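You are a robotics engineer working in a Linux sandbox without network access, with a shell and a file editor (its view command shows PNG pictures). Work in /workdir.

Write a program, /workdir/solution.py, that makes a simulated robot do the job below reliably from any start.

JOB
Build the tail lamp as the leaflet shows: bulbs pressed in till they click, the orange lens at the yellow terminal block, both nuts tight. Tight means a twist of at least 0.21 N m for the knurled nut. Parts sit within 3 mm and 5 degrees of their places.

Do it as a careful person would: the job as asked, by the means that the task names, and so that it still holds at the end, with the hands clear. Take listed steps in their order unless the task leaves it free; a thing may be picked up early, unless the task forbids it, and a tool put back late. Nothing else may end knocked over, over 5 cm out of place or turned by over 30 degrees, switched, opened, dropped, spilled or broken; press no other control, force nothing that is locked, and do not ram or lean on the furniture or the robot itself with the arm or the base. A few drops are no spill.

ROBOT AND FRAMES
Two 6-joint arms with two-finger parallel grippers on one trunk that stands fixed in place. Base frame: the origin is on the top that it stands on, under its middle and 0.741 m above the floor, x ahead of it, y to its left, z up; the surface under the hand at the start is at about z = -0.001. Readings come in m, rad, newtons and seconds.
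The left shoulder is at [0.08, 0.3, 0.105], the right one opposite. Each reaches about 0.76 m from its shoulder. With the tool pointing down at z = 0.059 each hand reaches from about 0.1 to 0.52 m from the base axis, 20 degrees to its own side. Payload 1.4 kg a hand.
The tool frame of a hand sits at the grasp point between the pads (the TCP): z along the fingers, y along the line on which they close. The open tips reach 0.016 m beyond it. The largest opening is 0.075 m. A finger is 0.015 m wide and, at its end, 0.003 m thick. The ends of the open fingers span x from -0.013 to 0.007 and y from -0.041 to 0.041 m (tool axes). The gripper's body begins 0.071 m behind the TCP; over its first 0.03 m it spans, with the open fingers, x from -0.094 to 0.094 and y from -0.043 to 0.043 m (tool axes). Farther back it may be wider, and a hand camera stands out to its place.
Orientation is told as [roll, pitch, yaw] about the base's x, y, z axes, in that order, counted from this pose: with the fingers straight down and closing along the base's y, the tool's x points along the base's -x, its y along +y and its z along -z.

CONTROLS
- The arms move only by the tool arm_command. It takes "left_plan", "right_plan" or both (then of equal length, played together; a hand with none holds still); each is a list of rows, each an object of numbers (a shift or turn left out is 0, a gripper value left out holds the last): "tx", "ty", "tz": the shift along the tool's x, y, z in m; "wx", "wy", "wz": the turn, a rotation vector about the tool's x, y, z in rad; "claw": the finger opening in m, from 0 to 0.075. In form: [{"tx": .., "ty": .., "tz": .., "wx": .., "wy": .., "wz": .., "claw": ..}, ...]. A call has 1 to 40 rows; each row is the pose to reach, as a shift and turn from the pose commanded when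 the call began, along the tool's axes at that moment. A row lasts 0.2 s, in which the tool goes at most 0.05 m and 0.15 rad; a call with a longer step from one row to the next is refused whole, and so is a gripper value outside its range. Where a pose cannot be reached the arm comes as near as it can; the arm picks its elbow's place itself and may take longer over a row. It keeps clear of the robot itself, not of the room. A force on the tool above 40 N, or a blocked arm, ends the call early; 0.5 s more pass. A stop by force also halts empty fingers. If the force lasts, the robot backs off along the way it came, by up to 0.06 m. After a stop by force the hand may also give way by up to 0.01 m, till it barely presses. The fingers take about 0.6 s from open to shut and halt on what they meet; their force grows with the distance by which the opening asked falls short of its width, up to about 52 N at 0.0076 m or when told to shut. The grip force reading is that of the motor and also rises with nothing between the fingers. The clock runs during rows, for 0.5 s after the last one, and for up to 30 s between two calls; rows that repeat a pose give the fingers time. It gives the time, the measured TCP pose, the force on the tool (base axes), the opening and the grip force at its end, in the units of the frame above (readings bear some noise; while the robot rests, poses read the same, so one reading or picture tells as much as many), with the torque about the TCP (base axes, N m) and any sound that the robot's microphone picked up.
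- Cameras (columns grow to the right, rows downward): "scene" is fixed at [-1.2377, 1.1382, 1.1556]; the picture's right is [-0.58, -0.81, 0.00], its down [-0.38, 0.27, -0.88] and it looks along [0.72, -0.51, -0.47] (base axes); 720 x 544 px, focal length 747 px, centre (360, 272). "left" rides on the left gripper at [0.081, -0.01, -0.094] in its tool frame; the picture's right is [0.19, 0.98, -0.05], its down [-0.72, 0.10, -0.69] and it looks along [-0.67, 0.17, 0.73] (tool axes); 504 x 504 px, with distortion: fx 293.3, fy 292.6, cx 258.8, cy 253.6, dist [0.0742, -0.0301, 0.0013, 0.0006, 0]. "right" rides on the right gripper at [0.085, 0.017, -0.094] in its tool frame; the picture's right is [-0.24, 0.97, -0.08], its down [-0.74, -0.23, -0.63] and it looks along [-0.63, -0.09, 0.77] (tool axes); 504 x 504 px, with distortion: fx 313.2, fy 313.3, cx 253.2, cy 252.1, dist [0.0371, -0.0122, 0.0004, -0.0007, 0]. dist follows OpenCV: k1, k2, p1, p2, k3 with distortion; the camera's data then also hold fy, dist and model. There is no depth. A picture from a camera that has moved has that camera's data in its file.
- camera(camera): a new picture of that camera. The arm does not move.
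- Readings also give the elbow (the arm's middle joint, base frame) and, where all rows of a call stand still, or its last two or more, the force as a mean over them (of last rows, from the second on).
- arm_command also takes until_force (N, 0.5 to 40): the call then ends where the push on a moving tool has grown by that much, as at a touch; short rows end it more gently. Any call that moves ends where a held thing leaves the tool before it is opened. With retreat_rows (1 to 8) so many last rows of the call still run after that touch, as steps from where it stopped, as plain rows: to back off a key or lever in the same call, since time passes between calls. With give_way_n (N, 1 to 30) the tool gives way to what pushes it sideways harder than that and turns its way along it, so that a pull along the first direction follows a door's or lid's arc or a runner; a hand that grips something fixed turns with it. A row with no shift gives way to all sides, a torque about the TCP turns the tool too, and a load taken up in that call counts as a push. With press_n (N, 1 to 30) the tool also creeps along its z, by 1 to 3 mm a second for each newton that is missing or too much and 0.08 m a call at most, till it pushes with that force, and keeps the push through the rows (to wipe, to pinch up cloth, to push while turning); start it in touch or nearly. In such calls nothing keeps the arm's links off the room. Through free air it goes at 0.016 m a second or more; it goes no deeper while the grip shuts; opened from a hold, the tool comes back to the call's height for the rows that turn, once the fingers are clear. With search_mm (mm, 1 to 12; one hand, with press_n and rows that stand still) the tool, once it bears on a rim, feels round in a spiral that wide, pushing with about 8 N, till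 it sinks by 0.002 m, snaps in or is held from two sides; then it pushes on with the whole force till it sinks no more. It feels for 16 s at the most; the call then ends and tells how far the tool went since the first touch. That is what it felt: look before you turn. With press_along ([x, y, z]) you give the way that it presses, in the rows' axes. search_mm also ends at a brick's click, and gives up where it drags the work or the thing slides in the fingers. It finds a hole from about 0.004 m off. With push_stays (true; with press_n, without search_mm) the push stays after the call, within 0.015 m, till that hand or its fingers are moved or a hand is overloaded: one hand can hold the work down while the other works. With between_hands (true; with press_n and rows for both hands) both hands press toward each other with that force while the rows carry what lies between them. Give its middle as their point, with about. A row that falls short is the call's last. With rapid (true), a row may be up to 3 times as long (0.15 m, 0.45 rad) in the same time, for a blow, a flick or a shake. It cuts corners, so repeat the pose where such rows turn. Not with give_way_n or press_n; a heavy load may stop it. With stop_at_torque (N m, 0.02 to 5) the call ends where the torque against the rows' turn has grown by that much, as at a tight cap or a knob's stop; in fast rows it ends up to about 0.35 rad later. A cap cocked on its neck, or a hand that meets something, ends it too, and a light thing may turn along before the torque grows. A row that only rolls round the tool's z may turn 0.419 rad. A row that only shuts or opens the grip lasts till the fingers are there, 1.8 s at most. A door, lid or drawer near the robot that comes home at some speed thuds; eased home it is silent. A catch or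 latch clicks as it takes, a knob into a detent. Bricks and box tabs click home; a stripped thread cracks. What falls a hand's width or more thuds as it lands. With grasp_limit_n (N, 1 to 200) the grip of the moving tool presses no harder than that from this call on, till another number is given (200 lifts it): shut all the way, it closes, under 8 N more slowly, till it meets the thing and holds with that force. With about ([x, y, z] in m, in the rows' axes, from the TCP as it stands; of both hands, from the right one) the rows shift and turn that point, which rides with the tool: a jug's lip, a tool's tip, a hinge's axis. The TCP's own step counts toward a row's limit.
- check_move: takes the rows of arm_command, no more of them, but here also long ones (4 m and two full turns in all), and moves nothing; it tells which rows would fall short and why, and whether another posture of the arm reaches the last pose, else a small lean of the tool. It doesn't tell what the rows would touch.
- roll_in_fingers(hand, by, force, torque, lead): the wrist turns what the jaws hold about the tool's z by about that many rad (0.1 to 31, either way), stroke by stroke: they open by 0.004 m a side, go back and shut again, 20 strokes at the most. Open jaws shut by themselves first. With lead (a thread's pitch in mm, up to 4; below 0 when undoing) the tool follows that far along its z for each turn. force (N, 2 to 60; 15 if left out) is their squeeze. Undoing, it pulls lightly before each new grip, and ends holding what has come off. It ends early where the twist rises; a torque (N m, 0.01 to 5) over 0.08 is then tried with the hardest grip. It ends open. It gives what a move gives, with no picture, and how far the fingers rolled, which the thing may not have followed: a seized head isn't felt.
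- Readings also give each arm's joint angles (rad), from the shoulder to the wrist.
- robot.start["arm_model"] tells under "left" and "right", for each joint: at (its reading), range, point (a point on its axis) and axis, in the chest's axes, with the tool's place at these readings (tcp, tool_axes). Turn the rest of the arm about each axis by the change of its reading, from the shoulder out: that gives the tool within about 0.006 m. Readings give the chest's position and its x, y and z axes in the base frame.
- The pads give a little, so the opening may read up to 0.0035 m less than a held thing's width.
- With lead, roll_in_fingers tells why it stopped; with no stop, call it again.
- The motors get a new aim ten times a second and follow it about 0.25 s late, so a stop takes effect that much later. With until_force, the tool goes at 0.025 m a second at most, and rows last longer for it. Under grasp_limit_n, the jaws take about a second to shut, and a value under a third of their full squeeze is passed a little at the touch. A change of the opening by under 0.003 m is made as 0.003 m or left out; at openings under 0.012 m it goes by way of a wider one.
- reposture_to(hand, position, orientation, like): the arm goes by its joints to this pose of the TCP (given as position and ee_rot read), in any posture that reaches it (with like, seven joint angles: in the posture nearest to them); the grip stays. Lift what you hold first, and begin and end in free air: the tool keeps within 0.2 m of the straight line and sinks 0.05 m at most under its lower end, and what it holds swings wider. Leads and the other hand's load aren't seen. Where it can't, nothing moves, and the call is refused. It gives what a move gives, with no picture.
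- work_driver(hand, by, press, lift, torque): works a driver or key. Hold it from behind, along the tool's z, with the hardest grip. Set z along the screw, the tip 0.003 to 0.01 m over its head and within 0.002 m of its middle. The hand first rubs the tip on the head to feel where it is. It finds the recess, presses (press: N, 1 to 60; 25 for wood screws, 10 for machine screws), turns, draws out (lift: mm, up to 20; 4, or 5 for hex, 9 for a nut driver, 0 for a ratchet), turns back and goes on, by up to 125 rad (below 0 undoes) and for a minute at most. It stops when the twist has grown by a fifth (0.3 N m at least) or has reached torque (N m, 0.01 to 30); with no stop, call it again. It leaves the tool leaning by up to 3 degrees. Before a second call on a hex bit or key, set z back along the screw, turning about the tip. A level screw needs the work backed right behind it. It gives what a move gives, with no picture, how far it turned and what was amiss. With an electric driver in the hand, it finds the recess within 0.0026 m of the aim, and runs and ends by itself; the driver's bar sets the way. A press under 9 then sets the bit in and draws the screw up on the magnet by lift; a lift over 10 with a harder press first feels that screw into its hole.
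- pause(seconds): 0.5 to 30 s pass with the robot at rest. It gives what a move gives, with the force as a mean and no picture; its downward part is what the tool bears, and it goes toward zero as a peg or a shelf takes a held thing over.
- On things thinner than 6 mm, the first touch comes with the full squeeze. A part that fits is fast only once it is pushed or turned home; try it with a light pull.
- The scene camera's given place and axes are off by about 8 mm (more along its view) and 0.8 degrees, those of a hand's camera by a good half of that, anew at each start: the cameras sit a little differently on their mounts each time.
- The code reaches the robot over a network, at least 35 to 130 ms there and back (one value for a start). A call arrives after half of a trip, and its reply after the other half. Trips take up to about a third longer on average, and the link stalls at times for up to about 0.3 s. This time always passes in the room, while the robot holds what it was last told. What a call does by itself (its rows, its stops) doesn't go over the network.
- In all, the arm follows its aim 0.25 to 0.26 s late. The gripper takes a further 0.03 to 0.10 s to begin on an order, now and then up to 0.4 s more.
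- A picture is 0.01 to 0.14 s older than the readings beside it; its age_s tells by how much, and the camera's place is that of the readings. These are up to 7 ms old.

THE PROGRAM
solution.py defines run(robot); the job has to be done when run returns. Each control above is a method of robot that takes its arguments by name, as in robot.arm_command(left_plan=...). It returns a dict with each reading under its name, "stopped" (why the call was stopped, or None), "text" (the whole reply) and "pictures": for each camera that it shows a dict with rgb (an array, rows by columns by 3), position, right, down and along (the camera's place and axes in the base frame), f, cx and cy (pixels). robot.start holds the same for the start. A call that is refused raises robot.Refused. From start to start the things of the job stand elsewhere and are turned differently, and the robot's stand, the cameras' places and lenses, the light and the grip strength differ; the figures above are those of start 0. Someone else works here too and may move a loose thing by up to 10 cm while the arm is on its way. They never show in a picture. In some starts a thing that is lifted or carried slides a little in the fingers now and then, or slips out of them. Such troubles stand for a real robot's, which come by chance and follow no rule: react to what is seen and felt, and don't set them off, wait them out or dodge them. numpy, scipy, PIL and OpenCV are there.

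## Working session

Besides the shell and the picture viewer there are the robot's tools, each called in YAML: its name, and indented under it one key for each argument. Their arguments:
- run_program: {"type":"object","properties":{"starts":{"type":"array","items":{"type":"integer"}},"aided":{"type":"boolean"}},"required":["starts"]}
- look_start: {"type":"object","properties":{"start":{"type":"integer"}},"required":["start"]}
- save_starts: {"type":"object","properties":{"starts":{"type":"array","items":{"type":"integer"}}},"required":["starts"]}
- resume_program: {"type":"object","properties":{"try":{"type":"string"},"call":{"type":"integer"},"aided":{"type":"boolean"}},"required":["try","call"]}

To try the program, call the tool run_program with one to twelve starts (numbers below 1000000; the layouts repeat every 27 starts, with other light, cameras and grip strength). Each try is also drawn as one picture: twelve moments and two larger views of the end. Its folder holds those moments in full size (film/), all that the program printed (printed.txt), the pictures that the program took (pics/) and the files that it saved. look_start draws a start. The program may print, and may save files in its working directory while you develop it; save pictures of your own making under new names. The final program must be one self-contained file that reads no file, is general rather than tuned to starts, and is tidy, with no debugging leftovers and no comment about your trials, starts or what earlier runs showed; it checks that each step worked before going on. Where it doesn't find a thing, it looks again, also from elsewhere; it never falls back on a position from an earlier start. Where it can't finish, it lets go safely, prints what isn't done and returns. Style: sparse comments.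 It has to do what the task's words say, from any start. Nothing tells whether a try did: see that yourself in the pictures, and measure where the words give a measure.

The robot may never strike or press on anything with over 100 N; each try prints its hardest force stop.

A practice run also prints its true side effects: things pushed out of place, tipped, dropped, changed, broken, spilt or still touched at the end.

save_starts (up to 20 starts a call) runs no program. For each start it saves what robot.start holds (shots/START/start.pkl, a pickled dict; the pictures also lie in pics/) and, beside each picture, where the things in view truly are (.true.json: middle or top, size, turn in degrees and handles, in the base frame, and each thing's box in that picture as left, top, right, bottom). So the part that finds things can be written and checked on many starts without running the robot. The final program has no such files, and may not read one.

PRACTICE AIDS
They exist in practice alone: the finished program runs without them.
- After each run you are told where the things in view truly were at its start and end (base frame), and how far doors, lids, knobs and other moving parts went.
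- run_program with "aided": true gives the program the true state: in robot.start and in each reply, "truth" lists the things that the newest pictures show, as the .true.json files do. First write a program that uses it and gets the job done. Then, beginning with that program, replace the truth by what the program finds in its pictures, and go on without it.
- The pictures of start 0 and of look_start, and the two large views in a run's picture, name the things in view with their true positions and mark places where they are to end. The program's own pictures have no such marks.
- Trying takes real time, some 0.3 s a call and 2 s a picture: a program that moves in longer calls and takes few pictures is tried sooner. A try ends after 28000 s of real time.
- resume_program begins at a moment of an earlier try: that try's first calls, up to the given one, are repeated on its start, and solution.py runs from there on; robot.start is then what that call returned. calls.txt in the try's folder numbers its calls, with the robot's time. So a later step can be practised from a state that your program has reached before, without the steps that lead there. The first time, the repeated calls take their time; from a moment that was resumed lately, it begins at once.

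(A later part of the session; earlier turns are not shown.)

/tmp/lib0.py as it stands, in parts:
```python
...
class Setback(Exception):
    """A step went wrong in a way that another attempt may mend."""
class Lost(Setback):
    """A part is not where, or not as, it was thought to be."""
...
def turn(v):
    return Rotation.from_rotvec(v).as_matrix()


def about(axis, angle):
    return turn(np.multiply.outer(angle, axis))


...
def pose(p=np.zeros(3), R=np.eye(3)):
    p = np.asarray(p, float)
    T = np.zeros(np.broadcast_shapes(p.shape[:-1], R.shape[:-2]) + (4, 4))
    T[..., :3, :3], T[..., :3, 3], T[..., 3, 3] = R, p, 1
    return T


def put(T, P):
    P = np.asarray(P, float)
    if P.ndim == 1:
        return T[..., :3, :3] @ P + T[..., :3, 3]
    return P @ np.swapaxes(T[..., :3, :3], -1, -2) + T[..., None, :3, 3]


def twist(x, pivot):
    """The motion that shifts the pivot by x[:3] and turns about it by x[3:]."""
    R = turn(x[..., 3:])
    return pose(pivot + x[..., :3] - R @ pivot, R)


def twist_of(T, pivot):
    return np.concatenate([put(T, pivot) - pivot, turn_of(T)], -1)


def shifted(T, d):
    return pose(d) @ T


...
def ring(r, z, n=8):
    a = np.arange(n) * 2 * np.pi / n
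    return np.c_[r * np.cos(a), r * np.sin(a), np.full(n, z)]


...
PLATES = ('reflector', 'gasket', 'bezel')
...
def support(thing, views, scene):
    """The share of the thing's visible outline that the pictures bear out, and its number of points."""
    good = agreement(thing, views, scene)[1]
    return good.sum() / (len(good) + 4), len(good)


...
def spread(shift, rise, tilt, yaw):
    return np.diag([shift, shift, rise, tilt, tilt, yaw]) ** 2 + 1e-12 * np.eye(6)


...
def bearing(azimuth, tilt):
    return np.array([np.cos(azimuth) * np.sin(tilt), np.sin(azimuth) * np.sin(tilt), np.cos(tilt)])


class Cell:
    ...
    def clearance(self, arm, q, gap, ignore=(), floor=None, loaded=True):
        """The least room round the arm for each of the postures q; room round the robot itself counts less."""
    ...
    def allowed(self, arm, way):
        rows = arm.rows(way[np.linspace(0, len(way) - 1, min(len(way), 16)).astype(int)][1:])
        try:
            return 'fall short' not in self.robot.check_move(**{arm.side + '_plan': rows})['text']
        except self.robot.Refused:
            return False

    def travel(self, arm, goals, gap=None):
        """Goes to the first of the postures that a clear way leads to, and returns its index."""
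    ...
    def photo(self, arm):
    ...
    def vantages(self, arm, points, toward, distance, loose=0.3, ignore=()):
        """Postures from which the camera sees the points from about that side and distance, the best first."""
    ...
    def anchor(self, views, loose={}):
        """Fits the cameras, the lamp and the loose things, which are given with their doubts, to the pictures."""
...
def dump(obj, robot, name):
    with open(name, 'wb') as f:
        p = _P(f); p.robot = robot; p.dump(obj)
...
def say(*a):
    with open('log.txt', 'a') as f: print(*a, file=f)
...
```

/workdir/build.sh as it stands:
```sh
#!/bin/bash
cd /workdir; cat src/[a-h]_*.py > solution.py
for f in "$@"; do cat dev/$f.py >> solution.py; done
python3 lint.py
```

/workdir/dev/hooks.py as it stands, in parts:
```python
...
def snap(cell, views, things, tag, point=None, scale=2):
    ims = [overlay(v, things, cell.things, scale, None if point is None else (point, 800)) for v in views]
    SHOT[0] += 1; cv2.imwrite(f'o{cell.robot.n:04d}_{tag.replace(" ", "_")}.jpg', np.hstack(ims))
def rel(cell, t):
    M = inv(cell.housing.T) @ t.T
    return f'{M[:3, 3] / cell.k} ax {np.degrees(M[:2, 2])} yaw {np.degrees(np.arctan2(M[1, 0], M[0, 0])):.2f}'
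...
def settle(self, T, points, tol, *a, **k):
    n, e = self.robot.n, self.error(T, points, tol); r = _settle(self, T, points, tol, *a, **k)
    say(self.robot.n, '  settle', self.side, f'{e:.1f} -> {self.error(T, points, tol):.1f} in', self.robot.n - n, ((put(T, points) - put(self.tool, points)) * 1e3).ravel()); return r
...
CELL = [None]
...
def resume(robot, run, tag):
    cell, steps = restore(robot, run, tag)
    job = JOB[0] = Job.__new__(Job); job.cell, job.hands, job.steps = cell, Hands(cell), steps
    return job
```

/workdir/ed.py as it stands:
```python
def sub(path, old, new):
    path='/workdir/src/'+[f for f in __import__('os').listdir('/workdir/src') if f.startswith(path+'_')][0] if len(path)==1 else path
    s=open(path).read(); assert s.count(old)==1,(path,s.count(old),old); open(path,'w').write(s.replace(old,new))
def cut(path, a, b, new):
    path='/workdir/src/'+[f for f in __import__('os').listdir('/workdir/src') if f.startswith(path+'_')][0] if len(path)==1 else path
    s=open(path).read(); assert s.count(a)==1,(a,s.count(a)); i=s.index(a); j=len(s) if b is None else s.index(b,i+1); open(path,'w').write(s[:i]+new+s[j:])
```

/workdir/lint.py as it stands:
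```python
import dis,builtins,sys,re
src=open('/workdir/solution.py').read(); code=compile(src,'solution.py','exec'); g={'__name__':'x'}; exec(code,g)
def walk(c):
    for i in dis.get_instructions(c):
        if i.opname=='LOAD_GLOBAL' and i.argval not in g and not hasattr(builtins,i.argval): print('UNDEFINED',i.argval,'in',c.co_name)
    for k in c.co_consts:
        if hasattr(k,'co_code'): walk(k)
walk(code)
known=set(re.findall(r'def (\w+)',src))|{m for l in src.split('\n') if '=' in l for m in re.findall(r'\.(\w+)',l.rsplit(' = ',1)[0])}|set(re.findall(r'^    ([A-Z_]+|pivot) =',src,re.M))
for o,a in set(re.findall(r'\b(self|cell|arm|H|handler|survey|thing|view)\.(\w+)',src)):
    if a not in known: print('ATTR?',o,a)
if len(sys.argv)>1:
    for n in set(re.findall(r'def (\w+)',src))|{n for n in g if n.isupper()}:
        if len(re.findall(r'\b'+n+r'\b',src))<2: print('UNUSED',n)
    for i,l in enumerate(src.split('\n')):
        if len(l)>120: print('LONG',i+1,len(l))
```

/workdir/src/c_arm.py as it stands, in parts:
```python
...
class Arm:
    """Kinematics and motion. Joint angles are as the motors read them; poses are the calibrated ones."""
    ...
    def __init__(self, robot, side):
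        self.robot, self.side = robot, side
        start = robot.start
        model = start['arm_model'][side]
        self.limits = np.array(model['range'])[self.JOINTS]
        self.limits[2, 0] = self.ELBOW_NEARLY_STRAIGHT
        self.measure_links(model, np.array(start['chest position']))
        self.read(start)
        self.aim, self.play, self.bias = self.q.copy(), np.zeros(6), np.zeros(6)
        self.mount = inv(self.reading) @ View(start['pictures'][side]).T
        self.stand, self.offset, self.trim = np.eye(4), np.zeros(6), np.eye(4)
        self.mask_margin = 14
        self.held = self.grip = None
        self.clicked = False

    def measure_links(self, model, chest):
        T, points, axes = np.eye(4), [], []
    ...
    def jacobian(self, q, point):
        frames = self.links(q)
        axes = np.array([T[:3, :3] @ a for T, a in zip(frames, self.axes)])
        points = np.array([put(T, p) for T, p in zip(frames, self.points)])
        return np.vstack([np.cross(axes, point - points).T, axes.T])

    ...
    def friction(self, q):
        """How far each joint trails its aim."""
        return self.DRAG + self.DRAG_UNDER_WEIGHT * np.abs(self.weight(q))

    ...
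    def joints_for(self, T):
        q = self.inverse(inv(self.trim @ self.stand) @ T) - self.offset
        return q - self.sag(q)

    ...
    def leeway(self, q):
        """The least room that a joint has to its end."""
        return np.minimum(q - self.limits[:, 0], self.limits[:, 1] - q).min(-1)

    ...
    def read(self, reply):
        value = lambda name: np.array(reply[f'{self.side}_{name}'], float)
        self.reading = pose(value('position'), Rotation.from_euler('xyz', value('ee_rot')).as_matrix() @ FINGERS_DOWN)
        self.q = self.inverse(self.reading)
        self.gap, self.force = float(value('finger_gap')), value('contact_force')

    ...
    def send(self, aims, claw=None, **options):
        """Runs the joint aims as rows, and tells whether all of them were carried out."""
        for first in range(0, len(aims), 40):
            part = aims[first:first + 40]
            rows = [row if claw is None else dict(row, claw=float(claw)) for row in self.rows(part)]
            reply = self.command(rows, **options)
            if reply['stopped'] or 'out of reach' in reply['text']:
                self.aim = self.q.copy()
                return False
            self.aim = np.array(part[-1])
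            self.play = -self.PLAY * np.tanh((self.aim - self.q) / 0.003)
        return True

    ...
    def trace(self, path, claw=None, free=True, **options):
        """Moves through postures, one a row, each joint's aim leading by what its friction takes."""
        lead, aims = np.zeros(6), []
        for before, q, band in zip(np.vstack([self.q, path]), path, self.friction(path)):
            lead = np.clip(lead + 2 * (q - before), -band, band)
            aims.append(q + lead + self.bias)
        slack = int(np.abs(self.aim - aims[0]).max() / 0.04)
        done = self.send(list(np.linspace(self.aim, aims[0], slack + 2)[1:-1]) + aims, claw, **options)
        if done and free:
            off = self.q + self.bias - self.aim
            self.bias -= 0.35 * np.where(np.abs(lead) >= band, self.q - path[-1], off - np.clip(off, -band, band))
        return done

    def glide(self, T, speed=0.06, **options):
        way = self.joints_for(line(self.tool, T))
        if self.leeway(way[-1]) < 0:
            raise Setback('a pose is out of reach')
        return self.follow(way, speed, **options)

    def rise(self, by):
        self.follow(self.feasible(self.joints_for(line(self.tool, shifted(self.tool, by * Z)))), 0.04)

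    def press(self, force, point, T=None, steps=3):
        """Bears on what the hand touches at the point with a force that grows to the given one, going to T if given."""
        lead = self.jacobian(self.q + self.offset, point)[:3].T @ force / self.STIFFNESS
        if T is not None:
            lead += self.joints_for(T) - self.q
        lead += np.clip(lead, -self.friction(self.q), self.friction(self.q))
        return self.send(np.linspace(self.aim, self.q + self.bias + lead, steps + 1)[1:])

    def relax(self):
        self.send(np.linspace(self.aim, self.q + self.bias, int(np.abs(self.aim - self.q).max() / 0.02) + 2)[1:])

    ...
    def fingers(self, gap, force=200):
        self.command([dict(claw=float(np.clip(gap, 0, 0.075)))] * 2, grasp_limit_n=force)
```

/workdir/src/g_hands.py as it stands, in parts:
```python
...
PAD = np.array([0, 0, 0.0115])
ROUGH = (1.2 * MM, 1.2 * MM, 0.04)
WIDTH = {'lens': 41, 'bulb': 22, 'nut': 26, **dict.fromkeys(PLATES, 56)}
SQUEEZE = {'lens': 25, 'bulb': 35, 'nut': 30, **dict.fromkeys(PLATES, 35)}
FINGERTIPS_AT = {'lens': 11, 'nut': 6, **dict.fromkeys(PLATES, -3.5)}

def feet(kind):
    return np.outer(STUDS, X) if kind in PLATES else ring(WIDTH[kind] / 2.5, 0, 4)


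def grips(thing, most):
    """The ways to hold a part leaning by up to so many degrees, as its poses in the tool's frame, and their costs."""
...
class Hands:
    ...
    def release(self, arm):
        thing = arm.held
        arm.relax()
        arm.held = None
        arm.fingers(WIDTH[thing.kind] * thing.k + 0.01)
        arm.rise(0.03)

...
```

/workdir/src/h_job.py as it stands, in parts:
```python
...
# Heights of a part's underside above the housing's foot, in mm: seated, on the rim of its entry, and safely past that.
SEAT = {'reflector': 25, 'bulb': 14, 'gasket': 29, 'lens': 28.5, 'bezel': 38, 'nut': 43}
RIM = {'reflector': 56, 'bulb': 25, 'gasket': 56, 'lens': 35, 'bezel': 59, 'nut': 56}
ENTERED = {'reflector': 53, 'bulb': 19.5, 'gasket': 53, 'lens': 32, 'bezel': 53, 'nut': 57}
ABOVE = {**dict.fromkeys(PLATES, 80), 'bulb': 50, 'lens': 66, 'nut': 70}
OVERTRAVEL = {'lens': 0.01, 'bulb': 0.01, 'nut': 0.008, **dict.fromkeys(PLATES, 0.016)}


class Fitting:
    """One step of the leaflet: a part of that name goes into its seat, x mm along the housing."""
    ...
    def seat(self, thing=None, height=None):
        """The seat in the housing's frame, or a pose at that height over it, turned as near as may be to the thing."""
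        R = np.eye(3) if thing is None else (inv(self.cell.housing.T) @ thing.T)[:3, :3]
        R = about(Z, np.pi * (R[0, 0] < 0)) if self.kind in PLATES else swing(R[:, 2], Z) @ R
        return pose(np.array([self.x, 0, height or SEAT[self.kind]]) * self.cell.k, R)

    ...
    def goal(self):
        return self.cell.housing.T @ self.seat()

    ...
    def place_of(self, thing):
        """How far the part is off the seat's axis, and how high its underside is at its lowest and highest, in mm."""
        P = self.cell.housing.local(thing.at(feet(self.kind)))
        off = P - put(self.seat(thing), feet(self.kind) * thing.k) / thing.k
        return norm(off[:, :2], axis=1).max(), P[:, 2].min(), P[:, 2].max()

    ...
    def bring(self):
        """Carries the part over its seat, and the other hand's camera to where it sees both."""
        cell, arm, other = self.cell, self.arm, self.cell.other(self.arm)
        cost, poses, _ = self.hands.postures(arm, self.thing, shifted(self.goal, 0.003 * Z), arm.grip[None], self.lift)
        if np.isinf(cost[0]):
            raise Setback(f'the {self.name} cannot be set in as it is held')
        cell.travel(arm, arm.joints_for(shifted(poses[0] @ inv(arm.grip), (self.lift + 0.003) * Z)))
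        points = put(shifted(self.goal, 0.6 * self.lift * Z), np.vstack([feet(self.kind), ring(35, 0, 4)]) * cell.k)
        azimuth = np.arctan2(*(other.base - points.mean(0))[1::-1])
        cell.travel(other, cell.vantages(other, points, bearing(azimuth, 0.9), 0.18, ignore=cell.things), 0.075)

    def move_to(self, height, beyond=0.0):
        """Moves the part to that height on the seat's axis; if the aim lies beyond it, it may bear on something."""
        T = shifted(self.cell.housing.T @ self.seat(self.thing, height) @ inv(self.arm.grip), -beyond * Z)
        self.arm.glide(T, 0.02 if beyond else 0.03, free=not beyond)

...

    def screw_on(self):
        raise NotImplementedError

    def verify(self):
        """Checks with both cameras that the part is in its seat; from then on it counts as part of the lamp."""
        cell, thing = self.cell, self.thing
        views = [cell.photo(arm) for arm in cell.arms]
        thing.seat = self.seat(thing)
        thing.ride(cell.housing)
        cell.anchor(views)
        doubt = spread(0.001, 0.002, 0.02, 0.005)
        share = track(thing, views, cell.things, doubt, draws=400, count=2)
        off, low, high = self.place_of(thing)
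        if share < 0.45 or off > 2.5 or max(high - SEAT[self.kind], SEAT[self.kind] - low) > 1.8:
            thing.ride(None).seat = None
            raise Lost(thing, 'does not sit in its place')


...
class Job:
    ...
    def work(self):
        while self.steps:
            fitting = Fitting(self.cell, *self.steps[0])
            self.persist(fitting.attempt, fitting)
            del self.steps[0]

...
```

View /workdir/v/a.jpg

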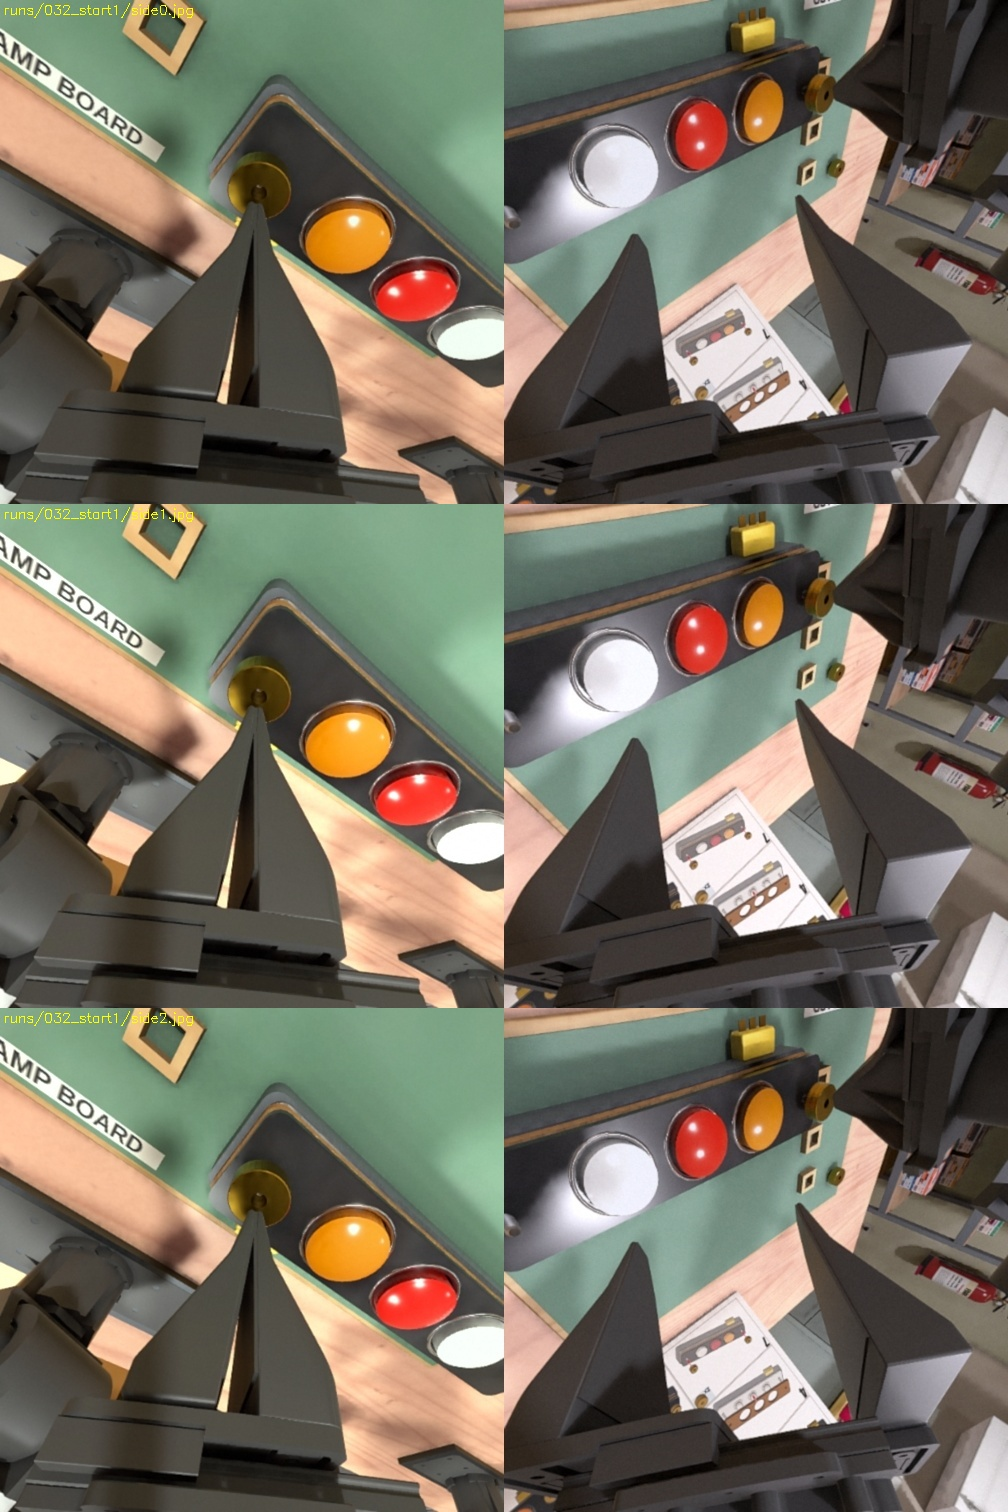

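```bash
cd /workdir
cat > dev/r_x.py <<'EOF'
def run(robot):
    tag = {'1': '443', '20': '437'}[os.getcwd().split('start')[-1].split('_')[0]]
    job = resume(robot, '027', tag); cell = job.cell; H = job.hands; R, L = cell.right, cell.left
    try:
        nut = L.held; say(L.q, L.gap, rel(cell, nut))
        f = Fitting(cell, 'nut', -112); f.arm, f.thing = L, nut
        H0 = cell.housing.T
        grip = grips(nut, 0)[0][0]
        base = cell.housing.T @ f.seat(nut, f.place_of(nut)[1]) @ inv(grip)
        c = f.goal[:3, 3]
        angles = np.arange(-30, 31) * 0.13
        L.relax(); L.held = None
        q = L.joints_for(twist(np.outer(angles, [0, 0, 0, 0, 0, -1]), c) @ base)
        room = cell.clearance(L, q, 0.036, [nut]); ok = (L.leeway(q) > 0.08) & (room > 0.003)
        say(room * 1e3, ok * 1)
        lo, hi = 30 - np.argmin(ok[30::-1]) + 1, 30 + np.argmin(ok[30:]) - 1
        say(lo, hi, cell.allowed(L, q[30:hi + 1]), cell.allowed(L, q[lo:31][::-1]))
        at = 30; total = 0
        for i in range(14):
            done = L.trace(q[at + 1:hi + 1], free=False, stop_at_torque=0.2)
            r = cell.robot.log[-1][3]
            now = np.abs(q - L.q).max(1).argmin(); total += (now - at) * 0.13
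            say(i, 'turn', done, at, now, f'total {total:.1f}', r['left_contact_force'], r['left_moment'], L.gap, (put(L.tool, PAD) - c) * 1e3, r['time_s'])
            if not done: L.relax()
            L.fingers(0.036)
            L.trace(q[lo:now][::-1]); at = lo
            views = [cell.photo(a) for a in cell.arms]
            nut.T = cell.housing.T @ f.seat(nut, f.place_of(nut)[1])
            cell.anchor(views, {nut: spread(0.0005, 0.0015, 0.005, 0.001)})
            say('   nut', rel(cell, nut), [support(nut, [v], cell.things) for v in views], 'H', twist_of(cell.housing.T @ inv(H0), H0[:3, 3]) * 1e3, (put(L.tool, PAD) - c) * 1e3)
            snap(cell, views, cell.lamp + [nut], 'nut')
            if not done: break
            base[2, 3] = (nut.T @ inv(grip))[2, 3]
            q = L.joints_for(twist(np.outer(angles, [0, 0, 0, 0, 0, -1]), c) @ base)
            L.fingers(0, 20)
    except Exception: say(traceback.format_exc())
EOF
./build.sh dbg hooks r_x
```

```text
(no output)
```

resume_program:
  try: "027_start1"
  call: 443

```text
start 1: the program ran to its end; ended at 790 s after 63 calls; force stops 0; side effects: the hand isn't clear of tl nut0; picture: runs/033_start1/film.png
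truly, at the start (base frame, m): lamp housing middle [0.233, 0.138, 0.031], turned -88.0 degrees; reflector plate middle [0.252, -0.292, 0.014], turned -88.0 degrees; cork gasket middle [0.325, -0.292, 0.015], turned 91.0 degrees; lamp bezel middle [0.403, -0.288, 0.013], turned 92.0 degrees; orange lens middle [0.349, 0.03, 0.016], turned -134.0 degrees; red lens middle [0.361, 0.23, 0.016], turned -75.0 degrees; white lens middle [0.324, 0.12, 0.016], turned -130.0 degrees; push-in bulb middle [0.247, 0.33, 0.021], turned -164.0 degrees; push-in bulb middle [0.305, 0.332, 0.021], turned -61.0 degrees; push-in bulb middle [0.407, 0.308, 0.012], turned 116.0 degrees; knurled nut middle [0.323, 0.371, 0.01], turned 153.0 degrees; knurled nut middle [0.383, 0.404, 0.01], turned -7.0 degrees; plate board middle [0.323, -0.29, 0.003], turned -88.0 degrees; lamp board middle [0.309, 0.215, 0.002], turned -88.0 degrees; tail lamp leaflet middle [0.602, -0.009, 0.126], turned -89.0 degrees
truly, at the end (base frame, m): lamp housing middle [0.233, 0.138, 0.031], turned -88.0 degrees; reflector plate middle [0.241, 0.138, 0.029], turned 91.0 degrees; cork gasket middle [0.241, 0.139, 0.034], turned -88.0 degrees; lamp bezel middle [0.241, 0.138, 0.042], turned -88.0 degrees; orange lens middle [0.24, 0.198, 0.046], turned -111.0 degrees; red lens middle [0.24, 0.138, 0.046], turned -139.0 degrees; white lens middle [0.243, 0.078, 0.046], turned -171.0 degrees; knurled nut middle [0.238, 0.258, 0.055], turned 145.0 degrees; knurled nut middle [0.383, 0.404, 0.01], turned -7.0 degrees; lamp board middle [0.308, 0.215, 0.002], turned -88.0 degrees; tail lamp leaflet middle [0.602, -0.009, 0.126], turned -89.0 degrees; plate board middle [0.323, -0.29, 0.003], turned -88.0 degrees
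```

```bash
cd /workdir && cat runs/033_start1/log.txt | cut -c1-330
```

```text
[ 0.48 -0.21  2.23  1.14  1.67 -0.75] 0.0264 [-112.41   -0.28   48.44] ax [ 1.73 -0.12] yaw 14.41
[11.69 11.69 11.69 11.7  11.7  11.7  11.7  11.71 11.71 11.71 11.71 11.72 11.72 11.72 11.73 11.73 11.73 11.73 11.73 11.73 11.74 11.74 11.74 11.73 11.73 11.73 11.73 11.73 11.72 11.72 11.72 11.72 11.72
 11.72 11.71 11.71 11.71 11.71 11.7  11.7  11.7  11.7  11.7  11.7  11.7  11.7  11.7  11.69 11.69 11.69 11.69 11.69 11.7  11.7  11.7  11.71 11.71 11.71 11.71 11.72 11.72] [0 0 0 0 0 0 1 1 1 1 1 1 1 1 1 1 1 1 1 1 1 1 1 1 1 1 1 1 1 1 1 1 1 1 1 1 1 1 1 1 0 0 0 0 0 0 0 0 0 0 0 0 0 0 1 1 1 1 1 1 1]
6 39 True True
0 turn True 30 39 total 1.2 [-0.1, -0.3, -0.6] [-0.16, 0.05, 0.05] 0.0262 [-0.68 -0.76 15.5 ] 583.4
   nut [-112.05    0.06   48.  ] ax [0.01 0.03] yaw 14.43 [(np.float64(0.7586206896551724), 54), (np.float64(0.7906976744186046), 39)] H [ 0.09 -0.16 -0.   -0.   -0.   -0.35] [ 0.09  1.67 15.62]
1 turn True 6 39 total 5.5 [2.9, -1.3, -0.2] [-0.11, 0.0, 0.07] 0.0262 [-0.58 -0.25 14.8 ] 606.0
   nut [-112.      0.05   47.37] ax [-0.02 -0.  ] yaw 14.41 [(np.float64(0.7719298245614035), 53), (np.float64(0.8181818181818182), 40)] H [ 0.08 -0.24 -0.   -0.   -0.   -0.03] [ 0.81  2.02 15.42]
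2 turn True 6 39 total 9.8 [2.9, -0.9, -0.3] [-0.14, -0.02, 0.1] 0.0262 [-1.   -0.33 14.3 ] 629.1
   nut [-112.05    0.11   46.77] ax [-0.03  0.  ] yaw 14.40 [(np.float64(0.7966101694915254), 55), (np.float64(0.7727272727272727), 40)] H [ 0.09 -0.26 -0.   -0.   -0.    0.18] [ 0.44  2.94 14.82]
3 turn True 6 39 total 14.0 [4.9, -1.4, 0.2] [-0.03, 0.09, 0.07] 0.0262 [-1.2 -0.8 13.6] 652.1
   nut [-112.14    0.1    45.92] ax [-0.01 -0.01] yaw 14.40 [(np.float64(0.7413793103448276), 54), (np.float64(0.7777777777777778), 41)] H [ 0.05 -0.3  -0.   -0.   -0.    0.19] [ 0.34  2.59 14.73]
4 turn True 6 39 total 18.3 [1.9, -2.4, -0.1] [0.04, 0.02, 0.05] 0.0262 [-1.02  0.06 13.52] 674.6
   nut [-111.97    0.08   45.47] ax [-0.04  0.01] yaw 14.41 [(np.float64(0.7627118644067796), 55), (np.float64(0.7674418604651163), 39)] H [ 0.04 -0.25 -0.   -0.   -0.    0.03] [-0.08  1.89 13.35]
5 turn True 6 39 total 22.6 [0.3, -1.8, -0.7] [-0.15, -0.19, 0.1] 0.0262 [-0.95 -0.04 12.41] 697.7
   nut [-111.98    0.07   44.86] ax [-0.03  0.  ] yaw 14.39 [(np.float64(0.7457627118644068), 55), (np.float64(0.7045454545454546), 40)] H [ 0.08 -0.25 -0.   -0.   -0.    0.27] [-0.22  2.16 12.91]
6 turn True 6 39 total 26.9 [0.6, -1.4, -0.1] [-0.19, -0.16, 0.07] 0.0262 [-1.07 -0.23 11.7 ] 721.8
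   nut [-112.07    0.18   44.1 ] ax [-0.01  0.01] yaw 14.39 [(np.float64(0.7241379310344828), 54), (np.float64(0.7441860465116279), 39)] H [ 0.05 -0.37 -0.   -0.   -0.    0.37] [ 0.7   2.06 12.51]
7 turn True 6 39 total 31.2 [-1.6, -1.8, 1.2] [-0.01, -0.07, 0.07] 0.0262 [-0.84 -0.26 11.23] 746.7
   nut [-112.12    0.16   43.33] ax [-0.03 -0.01] yaw 14.36 [(np.float64(0.7288135593220338), 55), (np.float64(0.75), 40)] H [ 0.05 -0.34 -0.   -0.   -0.    0.75] [ 0.36  2.09 11.27]
8 turn True 6 39 total 35.5 [1.8, -1.3, -0.1] [-0.18, -0.1, 0.11] 0.0262 [-0.84 -0.51 10.4 ] 768.8
   nut [-112.08    0.11   42.74] ax [-0.01  0.02] yaw 14.40 [(np.float64(0.7457627118644068), 55), (np.float64(0.8421052631578947), 34)] H [ 0.03 -0.34 -0.   -0.   -0.    0.06] [ 0.46  1.29 10.8 ]
501 arm_command {'stopped': 'stopped in row 13 (left hand): the torque grew by the amount asked; the commanded pose is now the measured one', 'stopped in row 13 (left hand)': 'the torque grew by the amount asked; the commanded pose is now the measured one'}
9 turn False 6 15 total 36.7 [1.7, 0.8, 0.3] [-0.15, 0.05, -0.04] 0.0264 [ 1.09  1.23 10.38] 784.8
   nut [-112.02   -0.01   42.38] ax [0.05 0.02] yaw 14.42 [(np.float64(0.7627118644067796), 55), (np.float64(0.7297297297297297), 33)] H [ 0.07 -0.45 -0.   -0.   -0.   -0.22] [-0.57 -1.85 10.25]
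```

```bash
cd /workdir
python3 - <<'EOF'
from ed import *
cut('c','    def press(self','    def relax','''    def press(self, force, point, torque=0 * Z, steps=3):
        """Bears on what the hand touches at the point, with a force and torque that grow to the given ones."""
        lead = self.jacobian(self.q + self.offset, point).T @ np.r_[force, torque] / self.STIFFNESS
        lead += np.clip(lead, -self.friction(self.q), self.friction(self.q))
        return self.send(np.linspace(self.aim, self.q + self.bias + lead, steps + 1)[1:])

''')
sub('c',"self.gap, self.force = float(value('finger_gap')), value('contact_force')","self.gap, self.force, self.moment = float(value('finger_gap')), value('contact_force'), value('moment')")
EOF
cat > dev/r_x.py <<'EOF'
def run(robot):
    job = resume(robot, '027', '443'); cell = job.cell; H = job.hands; R, L = cell.right, cell.left
    try:
        nut = L.held; L.held = None; L.read(robot.start); L.aim = L.q.copy()
        say([t for t in robot.start.get('truth', []) if 'nut' in t['name']])
        f = Fitting(cell, 'nut', -112); f.arm, f.thing = L, nut
        nut.T = cell.housing.T @ f.seat(nut, 42.4)
        H0 = cell.housing.T; c = f.goal[:3, 3]; T0 = L.tool
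        L.fingers(0, 200)
        for tq in (0.1, 0.15, 0.2, 0.2, 0.25, 0.25, 0.3, 0.3, 0.3, 0.35, 0.35, 0.4, 0.4, 0.4, 0.5, 0.5, 0.6, 0.6, 0.7, 0.7, 0.8, 0.8):
            L.press(0 * Z, put(L.tool, PAD), -tq * Z)
            v = cell.photo(R); cell.anchor([v], {cell.housing: spread(0.003, 0, 0, 0.03)})
            say(tq, twist_of(L.tool @ inv(T0), c) * 1e3, 'lag', (L.aim - L.q - L.bias)[5] * 1e3, L.force, L.moment, L.gap, 'H', twist_of(cell.housing.T @ inv(H0), c) * 1e3)
        say([t for n, t in cell.robot.truth.items() if 'nut' in n])
    except Exception: say(traceback.format_exc())
EOF
./build.sh dbg hooks r_x
```

```text
(no output)
```

resume_program:
  try: "033_start1"
  call: 501
  aided: true

```text
start 1: the program ran to its end; ended at 817 s after 45 calls; force stops 0; side effects: tl nut0 is still touched; picture: runs/034_start1/film.png
truly, at the start (base frame, m): lamp housing middle [0.233, 0.138, 0.031], turned -88.0 degrees; reflector plate middle [0.252, -0.292, 0.014], turned -88.0 degrees; cork gasket middle [0.325, -0.292, 0.015], turned 91.0 degrees; lamp bezel middle [0.403, -0.288, 0.013], turned 92.0 degrees; orange lens middle [0.349, 0.03, 0.016], turned -134.0 degrees; red lens middle [0.361, 0.23, 0.016], turned -75.0 degrees; white lens middle [0.324, 0.12, 0.016], turned -130.0 degrees; push-in bulb middle [0.247, 0.33, 0.021], turned -164.0 degrees; push-in bulb middle [0.305, 0.332, 0.021], turned -61.0 degrees; push-in bulb middle [0.407, 0.308, 0.012], turned 116.0 degrees; knurled nut middle [0.323, 0.371, 0.01], turned 153.0 degrees; knurled nut middle [0.383, 0.404, 0.01], turned -7.0 degrees; plate board middle [0.323, -0.29, 0.003], turned -88.0 degrees; lamp board middle [0.309, 0.215, 0.002], turned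 -88.0 degrees; tail lamp leaflet middle [0.602, -0.009, 0.126], turned -89.0 degrees
truly, at the end (base frame, m): lamp housing middle [0.233, 0.138, 0.031], turned -88.0 degrees; reflector plate middle [0.241, 0.138, 0.029], turned 91.0 degrees; cork gasket middle [0.241, 0.139, 0.034], turned -88.0 degrees; lamp bezel middle [0.241, 0.138, 0.042], turned -88.0 degrees; orange lens middle [0.239, 0.198, 0.046], turned -111.0 degrees; red lens middle [0.24, 0.138, 0.046], turned -139.0 degrees; white lens middle [0.243, 0.079, 0.046], turned -171.0 degrees; knurled nut middle [0.238, 0.258, 0.055], turned 138.0 degrees; knurled nut middle [0.383, 0.404, 0.01], turned -7.0 degrees; lamp board middle [0.308, 0.215, 0.002], turned -88.0 degrees; tail lamp leaflet middle [0.602, -0.009, 0.126], turned -89.0 degrees; plate board middle [0.323, -0.29, 0.003], turned -88.0 degrees
```

```bash
cd /workdir && cat runs/034_start1/log.txt | sed 's/  */ /g' | cut -c1-430
```

```text
[{'name': 'knurled nut', 'centre': [0.238, 0.258, 0.055], 'size': [0.028, 0.028, 0.017], 'yaw': 145.0, 'tilt': 0, 'foot_top_z': [0.046, 0.063]}, {'name': 'knurled nut', 'centre': [0.383, 0.404, 0.01], 'size': [0.028, 0.028, 0.017], 'yaw': -7.0, 'tilt': 0, 'foot_top_z': [0.002, 0.019]}]
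0.1 [-0.2 -0.34 -0.11 0.3 0.32 -1.72] lag -14.625188942994653 [-0.8 0. -0.5] [0.18 0.08 0.04] 0.0258 H [-0.32 -0.46 -0. -0. -0. 1.94]
0.15 [-0.24 -0.16 -0.11 0.29 0.27 -2.15] lag -20.29670338241692 [ 0.4 0.4 -0.1] [-0.12 -0.03 0.04] 0.0258 H [-0.28 -0.48 -0. -0. -0. 1.89]
0.2 [-0.23 -0.33 -0.12 0.32 0.32 -4.06] lag -25.721229263367576 [0.1 1.3 0.9] [-0.1 -0.09 0.04] 0.0258 H [-0.28 -0.47 -0. -0. -0. 2.08]
0.2 [-0.23 -0.32 -0.11 0.31 0.28 -3.98] lag -26.499758727151338 [0. 1.2 0.3] [-0.14 -0.1 0.09] 0.0258 H [-0.3 -0.49 -0. -0. -0. 2.17]
0.25 [-0.34 -0.52 0.11 0.3 0.23 -3.97] lag -32.46158061652389 [ 0.6 1.6 -0.4] [-0.13 -0.04 0.12] 0.0258 H [-0.3 -0.5 -0. -0. -0. 2.22]
0.25 [-0.33 -0.51 -0.03 0.32 0.31 -4.95] lag -30.64864081896053 [0.9 2.3 1.1] [-0.36 -0.16 0.14] 0.0258 H [-0.3 -0.47 -0. -0. -0. 2.32]
0.3 [-0.23 -0.51 -0.02 0.32 0.36 -4.93] lag -36.461030080060254 [1.7 0.8 1. ] [-0.08 0.04 0.16] 0.0258 H [-0.28 -0.49 -0. -0. -0. 1.91]
0.3 [-0.23 -0.5 -0.02 0.34 0.25 -6.94] lag -34.79764168683704 [-0.3 1.5 0.2] [-0.02 0.03 0.14] 0.0258 H [-0.29 -0.48 -0. -0. -0. 2.04]
0.3 [-0.33 -0.5 0.1 0.33 0.14 -6.94] lag -36.53838040626885 [1. 1.8 0.1] [-0.21 -0.1 0.16] 0.0258 H [-0.35 -0.49 -0. -0. -0. 2.19]
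0.35 [-0.43 -0.5 0.09 0.35 0.12 -8.93] lag -39.83694230821562 [0.9 1.7 1.9] [-0.07 -0.01 0.12] 0.0258 H [-0.3 -0.47 -0. -0. -0. 2.09]
0.35 [-0.43 -0.5 0.08 0.35 0.17 -8.93] lag -41.49959013089939 [1.6 1.5 0.6] [-0.04 0.02 0.15] 0.0258 H [-0.31 -0.49 -0. -0. -0. 2.09]
0.4 [ -0.43 -0.49 0.07 0.39 0.12 -11.93] lag -43.94801410511547 [0.7 1.6 2. ] [-0.05 0.06 0.19] 0.0258 H [-0.33 -0.48 -0. -0. -0. 2.02]
0.4 [ -0.43 -0.49 0.08 0.38 0.08 -11.93] lag -46.499542060953594 [1.1 1.5 2.5] [0.01 0.07 0.19] 0.0258 H [-0.33 -0.5 -0. -0. -0. 1.91]
0.4 [ -0.42 -0.48 0.07 0.41 0.04 -13.93] lag -44.798931698834046 [2.3 1.4 3.5] [0.02 0.04 0.17] 0.0258 H [-0.34 -0.5 -0. -0. -0. 1.99]
0.5 [ -0.37 -0.51 0.1 -1.11 -1.79 -19. ] lag -51.13889666126599 [ 2. 1.1 -0.2] [0.21 0.2 0.27] 0.0258 H [-0.29 -0.5 -0. -0. -0. 1.98]
0.5 [ -0.39 -0.47 0.05 -0.92 -1.58 -23.01] lag -53.0979259922227 [1.5 0.8 1.1] [0.22 0.11 0.22] 0.0258 H [-0.29 -0.48 -0. -0. -0. 1.86]
0.6 [ -0.33 -0.49 0.07 -2.4 -3.52 -33.08] lag -56.87859692645265 [ 0.6 0.7 -0.3] [0.19 0.14 0.28] 0.0258 H [-0.3 -0.49 -0. -0. -0. 1.67]
0.6 [ -0.36 -0.39 -0.01 -1.27 -2.65 -44.06] lag -57.71673575173593 [ 1.4 -0.1 1.8] [0.24 0.2 0.28] 0.0258 H [-0.3 -0.46 -0. -0. -0. 1.71]
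0.7 [ -0.33 -0.35 0.03 -1.37 -6.82 -65.14] lag -58.68428844863267 [2.2 1.1 2.3] [0.19 0.23 0.28] 0.0258 H [-0.29 -0.46 -0. -0. -0. 1.57]
0.7 [ -0.29 -0.4 -0.03 -2.06 -9.23 -87.22] lag -57.66657148432759 [ 2.9 -0.1 3.3] [0.23 0.27 0.29] 0.0258 H [-0.29 -0.45 -0. -0. -0. 1.6 ]
0.8 [ -0.2 -0.39 -0.06 -1.89 -12.9 -115.31] lag -63.07357850028568 [1.7 0. 2.5] [0.23 0.22 0.31] 0.0258 H [-0.3 -0.46 -0. -0. -0. 1.54]
0.8 [ -0.23 -0.29 -0.09 -1.9 -16.48 -142.4 ] lag -63.457494693125184 [2.6 0.1 2.7] [0.24 0.27 0.36] 0.0258 H [-0.33 -0.44 -0. -0. -0. 1.71]
[{'name': 'knurled nut', 'centre': [0.383, 0.404, 0.01], 'size': [0.028, 0.028, 0.017], 'yaw': -7.0, 'tilt': 0, 'foot_top_z': [0.002, 0.019]}]
```

```bash
cd /workdir && cat > dev/r_x.py <<'EOF'
def run(robot):
    job = resume(robot, '027', '443'); cell = job.cell; H = job.hands; R, L = cell.right, cell.left
    try:
        nut = L.held; L.held = None; L.read(robot.start); L.aim = L.q.copy()
        f = Fitting(cell, 'nut', -112); f.arm, f.thing = L, nut
        nut.T = cell.housing.T @ f.seat(nut, 42.4)
        H0 = cell.housing.T; c = f.goal[:3, 3]; T0 = L.tool
        T0[:2, 3] += (c - put(T0, PAD))[:2]
        L.fingers(0, 200)
        for a in np.arange(0.1, 3, 0.12):
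            L.trace(L.joints_for(twist(np.r_[0, 0, 0, 0, 0, -a], c) @ T0)[None], free=False)
            v = cell.photo(R); cell.anchor([v], {cell.housing: spread(0.003, 0, 0, 0.03)})
            x = twist_of(cell.housing.T @ inv(H0), c)
            say(round(a, 2), twist_of(L.tool @ inv(T0), c)[5].round(3), 'lag', ((L.aim - L.q - L.bias)[5] * 1e3).round(), L.moment, L.gap, 'H', x[[0, 1, 5]] * 1e3, round(support(cell.housing, [v], cell.things)[0], 2), [(n, t['yaw']) for n, t in cell.robot.truth.items() if 'hous' in n])
            if support(cell.housing, [v], cell.things)[0] < 0.3: break
    except Exception: say(traceback.format_exc())
EOF
./build.sh dbg hooks r_x
```

```text
(no output)
```

resume_program:
  try: "033_start1"
  call: 501
  aided: true

```text
start 1: the program ran to its end; ended at 822 s after 51 calls; force stops 0; side effects: tl nut0 is still touched; picture: runs/035_start1/film.png
truly, at the start (base frame, m): lamp housing middle [0.233, 0.138, 0.031], turned -88.0 degrees; reflector plate middle [0.252, -0.292, 0.014], turned -88.0 degrees; cork gasket middle [0.325, -0.292, 0.015], turned 91.0 degrees; lamp bezel middle [0.403, -0.288, 0.013], turned 92.0 degrees; orange lens middle [0.349, 0.03, 0.016], turned -134.0 degrees; red lens middle [0.361, 0.23, 0.016], turned -75.0 degrees; white lens middle [0.324, 0.12, 0.016], turned -130.0 degrees; push-in bulb middle [0.247, 0.33, 0.021], turned -164.0 degrees; push-in bulb middle [0.305, 0.332, 0.021], turned -61.0 degrees; push-in bulb middle [0.407, 0.308, 0.012], turned 116.0 degrees; knurled nut middle [0.323, 0.371, 0.01], turned 153.0 degrees; knurled nut middle [0.383, 0.404, 0.01], turned -7.0 degrees; plate board middle [0.323, -0.29, 0.003], turned -88.0 degrees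; lamp board middle [0.309, 0.215, 0.002], turned -88.0 degrees; tail lamp leaflet middle [0.602, -0.009, 0.126], turned -89.0 degrees
truly, at the end (base frame, m): lamp housing middle [0.233, 0.138, 0.031], turned -89.0 degrees; reflector plate middle [0.241, 0.138, 0.029], turned 91.0 degrees; cork gasket middle [0.241, 0.139, 0.034], turned -89.0 degrees; lamp bezel middle [0.241, 0.138, 0.042], turned -89.0 degrees; orange lens middle [0.239, 0.198, 0.046], turned -111.0 degrees; red lens middle [0.24, 0.138, 0.046], turned -139.0 degrees; white lens middle [0.243, 0.078, 0.046], turned -171.0 degrees; knurled nut middle [0.238, 0.258, 0.055], turned 115.0 degrees; knurled nut middle [0.383, 0.403, 0.01], turned -7.0 degrees; lamp board middle [0.308, 0.215, 0.002], turned -88.0 degrees; tail lamp leaflet middle [0.602, -0.009, 0.126], turned -89.0 degrees; plate board middle [0.323, -0.29, 0.003], turned -88.0 degrees
```

```bash
cd /workdir && cat runs/035_start1/log.txt | sed 's/  */ /g' | cut -c1-430
```

```text
0.1 -0.046 lag -50.0 [-0.05 0.12 0.25] 0.0258 H [-0.32 -0.49 1.89] 0.43 [('lamp housing', -88.0)]
0.22 -0.156 lag -56.0 [0.22 0.12 0.35] 0.0258 H [-0.26 -0.48 1.66] 0.46 [('lamp housing', -88.0)]
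0.34 -0.269 lag -68.0 [-0.21 -0.1 0.43] 0.0258 H [-0.32 -0.5 2.27] 0.39 [('lamp housing', -88.0)]
0.46 -0.369 lag -81.0 [ 0.04 -0.07 0.55] 0.0258 H [-0.3 -0.49 2.04] 0.45 [('lamp housing', -88.0)]
0.58 -0.48 lag -90.0 [ 0.07 -0.07 0.67] 0.026 H [-0.33 -0.5 1.94] 0.4 [('lamp housing', -88.0)]
0.7 -0.621 lag -73.0 [-0.27 -0.09 0.65] 0.0264 H [-0.28 -0.49 1.84] 0.4 [('lamp housing', -88.0)]
0.82 -0.764 lag -56.0 [-0.07 -0.01 0.32] 0.0264 H [-0.23 -0.48 1.31] 0.46 [('lamp housing', -88.0)]
0.94 -0.897 lag -44.0 [-0.3 -0.02 0.24] 0.026 H [-0.26 -0.48 1.59] 0.43 [('lamp housing', -88.0)]
1.06 -0.982 lag -69.0 [ 0.02 -0.02 0.49] 0.0258 H [-0.26 -0.51 1.46] 0.47 [('lamp housing', -88.0)]
1.18 -1.088 lag -85.0 [-0.05 -0.09 0.65] 0.0262 H [-0.24 -0.5 1.43] 0.46 [('lamp housing', -88.0)]
1.3 -1.228 lag -67.0 [-0.15 -0.01 0.47] 0.0266 H [-0.33 -0.53 1.67] 0.42 [('lamp housing', -88.0)]
1.42 -1.371 lag -48.0 [-0.18 0.01 0.23] 0.0264 H [-0.3 -0.51 1.46] 0.38 [('lamp housing', -88.0)]
1.54 -1.487 lag -51.0 [-0.29 0.23 0.29] 0.0258 H [-0.27 -0.56 1.07] 0.35 [('lamp housing', -88.0)]
1.66 -1.568 lag -86.0 [-0.19 -0.18 0.61] 0.026 H [-0.29 -0.53 1.32] 0.39 [('lamp housing', -88.0)]
1.78 -1.691 lag -83.0 [-0.19 -0.07 0.6 ] 0.0264 H [-0.23 -0.52 1.15] 0.43 [('lamp housing', -88.0)]
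1.9 -1.834 lag -62.0 [-0.06 0.04 0.39] 0.0266 H [-0.27 -0.51 1.22] 0.37 [('lamp housing', -88.0)]
2.02 -1.984 lag -35.0 [-0.05 0.34 0.22] 0.026 H [-0.17 -0.55 0.66] 0.37 [('lamp housing', -88.0)]
2.14 -2.069 lag -71.0 [-0.1 0.37 0.43] 0.0258 H [-0.27 -0.52 1.06] 0.4 [('lamp housing', -88.0)]
2.26 -2.171 lag -82.0 [-0.07 0.12 0.65] 0.0262 H [-0.27 -0.53 0.72] 0.38 [('lamp housing', -89.0)]
2.38 -2.307 lag -67.0 [-0.08 0.05 0.46] 0.0266 H [-0.3 -0.5 0.71] 0.43 [('lamp housing', -89.0)]
2.5 -2.448 lag -51.0 [0.02 0.2 0.3 ] 0.0264 H [-0.24 -0.5 0.53] 0.35 [('lamp housing', -89.0)]
2.62 -2.575 lag -51.0 [0.07 0.14 0.34] 0.026 H [-0.3 -0.52 0.82] 0.38 [('lamp housing', -89.0)]
2.74 -2.657 lag -91.0 [-0.13 -0.01 0.59] 0.026 H [-0.32 -0.53 0.8 ] 0.37 [('lamp housing', -89.0)]
2.86 -2.781 lag -82.0 [-0.13 0.17 0.59] 0.0264 H [-0.35 -0.56 0.86] 0.42 [('lamp housing', -89.0)]
2.98 -2.924 lag -65.0 [-0.04 0.14 0.41] 0.0266 H [-0.31 -0.56 0.48] 0.38 [('lamp housing', -89.0)]
```

```bash
cd /workdir
python3 - <<'EOF'
from ed import *
sub('c',"        self.clicked = False\n\n    def measure","        self.clicked, self.unsure = False, 0.0\n\n    def measure")
sub('c',"                self.aim = self.q.copy()\n","                self.aim, self.unsure = self.q.copy(), 0.8\n")
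sub('c',"""            self.bias -= 0.35 * np.where(np.abs(lead) >= band, self.q - path[-1], off - np.clip(off, -band, band))
""","""            off = np.where(np.abs(lead) >= band, self.q - path[-1], off - np.clip(off, -band, band))
            self.aim += self.unsure * off  # a stop leaves the commanded pose only roughly known
            self.bias -= 0.35 * (1 - self.unsure) * off
            self.unsure /= 1 + self.unsure
""")
sub('g',"FINGERTIPS_AT = {'lens': 11,","FINGERTIPS_AT = {'lens': 13,")
sub('h',"'bezel': 38, 'nut': 43}","'bezel': 38, 'nut': 42.5}")
sub('h',"'bezel': 53, 'nut': 57}","'bezel': 53, 'nut': 52}")
sub('h',"**dict.fromkeys(PLATES, 0.016)}\n","**dict.fromkeys(PLATES, 0.016)}\nTURN_STEP = np.pi / 24\nTIGHT = 0.45  # N m as the wrist reads it: 0.21, the joints' friction and a margin\n")
cut('h',"        points = put(shifted(self.goal, 0.6","    def move_to",'''        self.watch(0.18)

    def watch(self, distance):
        """Takes the other hand's camera to where it sees the seat and the room above it."""
        cell, other = self.cell, self.cell.other(self.arm)
        points = put(shifted(self.goal, 0.6 * self.lift * Z), np.vstack([feet(self.kind), ring(35, 0, 4)]) * cell.k)
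        azimuth = np.arctan2(*(other.base - points.mean(0))[1::-1])
        cell.travel(other, cell.vantages(other, points, bearing(azimuth, 0.9), distance, ignore=cell.things), 0.075)

''')
sub('h','''        """Carries the part over its seat, and the other hand's camera to where it sees both."""
        cell, arm, other = self.cell, self.arm, self.cell.other(self.arm)
''','''        cell, arm = self.cell, self.arm
''')
cut('h',"    def screw_on","    def verify",'''    def on_stud(self):
        return self.cell.housing.T @ self.seat(height=np.mean(self.place_of(self.thing)[1:]))

    def arc(self):
        """The hand's poses, seen from the nut, along the longest free clockwise turn about it."""
        cell, arm = self.cell, self.arm
        tools = pose(R=about(Z, np.arange(0, 6.28, TURN_STEP))) @ inv(grips(self.thing, 0)[0][0])
        q = arm.joints_for(self.on_stud() @ tools)
        order = np.argsort(-q[:, 5] * arm.axes[5, 2])
        free = (arm.leeway(q) > 0.08) & (cell.clearance(arm, q, arm.gap, [self.thing], cell.table) > 0.003)
        longest = max(np.split(order, np.flatnonzero(~free[order])), key=len)[1:]
        if len(longest) < 5:
            raise Setback('there is no room to turn the nut')
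        return tools[longest]

    def screw_on(self):
        cell, arm, nut = self.cell, self.arm, self.thing
        self.hands.release(arm)
        self.watch(0.3)
        arc, gap = self.arc(), arm.gap
        cell.travel(arm, arm.joints_for(shifted(self.on_stud() @ arc[0], 0.025 * Z)))
        for _ in range(int(55 / TURN_STEP / (len(arc) - 1))):
            nut.T = self.on_stud()
            cell.anchor([cell.photo(each) for each in cell.arms], {nut: spread(0.0003, 0.0015, 0.002, 0)})
            tools = self.on_stud() @ arc
            arm.glide(tools[0], 0.03)
            arm.settle(tools[0], [PAD], ROUGH, 3)
            stroke = arm.joints_for(tools)
            if self.turn_nut(stroke[1:]):
                arm.relax()
                arm.fingers(gap)
                return arm.rise(0.03)
            arm.fingers(gap)
            arm.trace(stroke[-2::-1])
        raise Lost(nut, 'does not get tight')

    def turn_nut(self, stroke):
        """Turns with a light grip or, near the seat, firmly and step by step; tells whether the nut is tight."""
        arm, near = self.arm, self.place_of(self.thing)[1] < SEAT['nut'] + 1.5
        arm.fingers(0, 200 if near else 18)
        for part in stroke[:, None] if near else [stroke]:
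            if abs(arm.gap + 0.0015 - WIDTH['nut'] * self.cell.k) > 0.003 or not arm.trace(part, free=False):
                raise Lost(self.thing, 'has slipped from the fingers')
            if near and arm.moment[2] > TIGHT:
                return True
        return False

''')
EOF
cat > dev/r_x.py <<'EOF'
def run(robot):
    tag = {'1': '418', '20': '415'}[os.getcwd().split('start')[-1].split('_')[0]]
    job = resume(robot, '027', tag); cell = job.cell
    for a in cell.arms: a.unsure = 0.0
    try: job.work()
    except Exception: say(traceback.format_exc())
    pickle.dump(CELL[0].robot.log, open('calls.pkl', 'wb'))
EOF
cat >> dev/hooks.py <<'EOF'
_turn_nut = Fitting.turn_nut
def turn_nut(self, stroke):
    log = self.cell.robot.log; n = len(log); r = _turn_nut(self, stroke)
    say(self.cell.robot.n, 'TURN', f'{self.place_of(self.thing)[1]:.1f}', len(stroke), r, ' '.join(f'{e[3][self.arm.side + "_moment"][2] * 100:.0f}' for e in log[n + 1:]))
    return r
Fitting.turn_nut = turn_nut
EOF
./build.sh dbg hooks r_x
```

```text
(no output)
```

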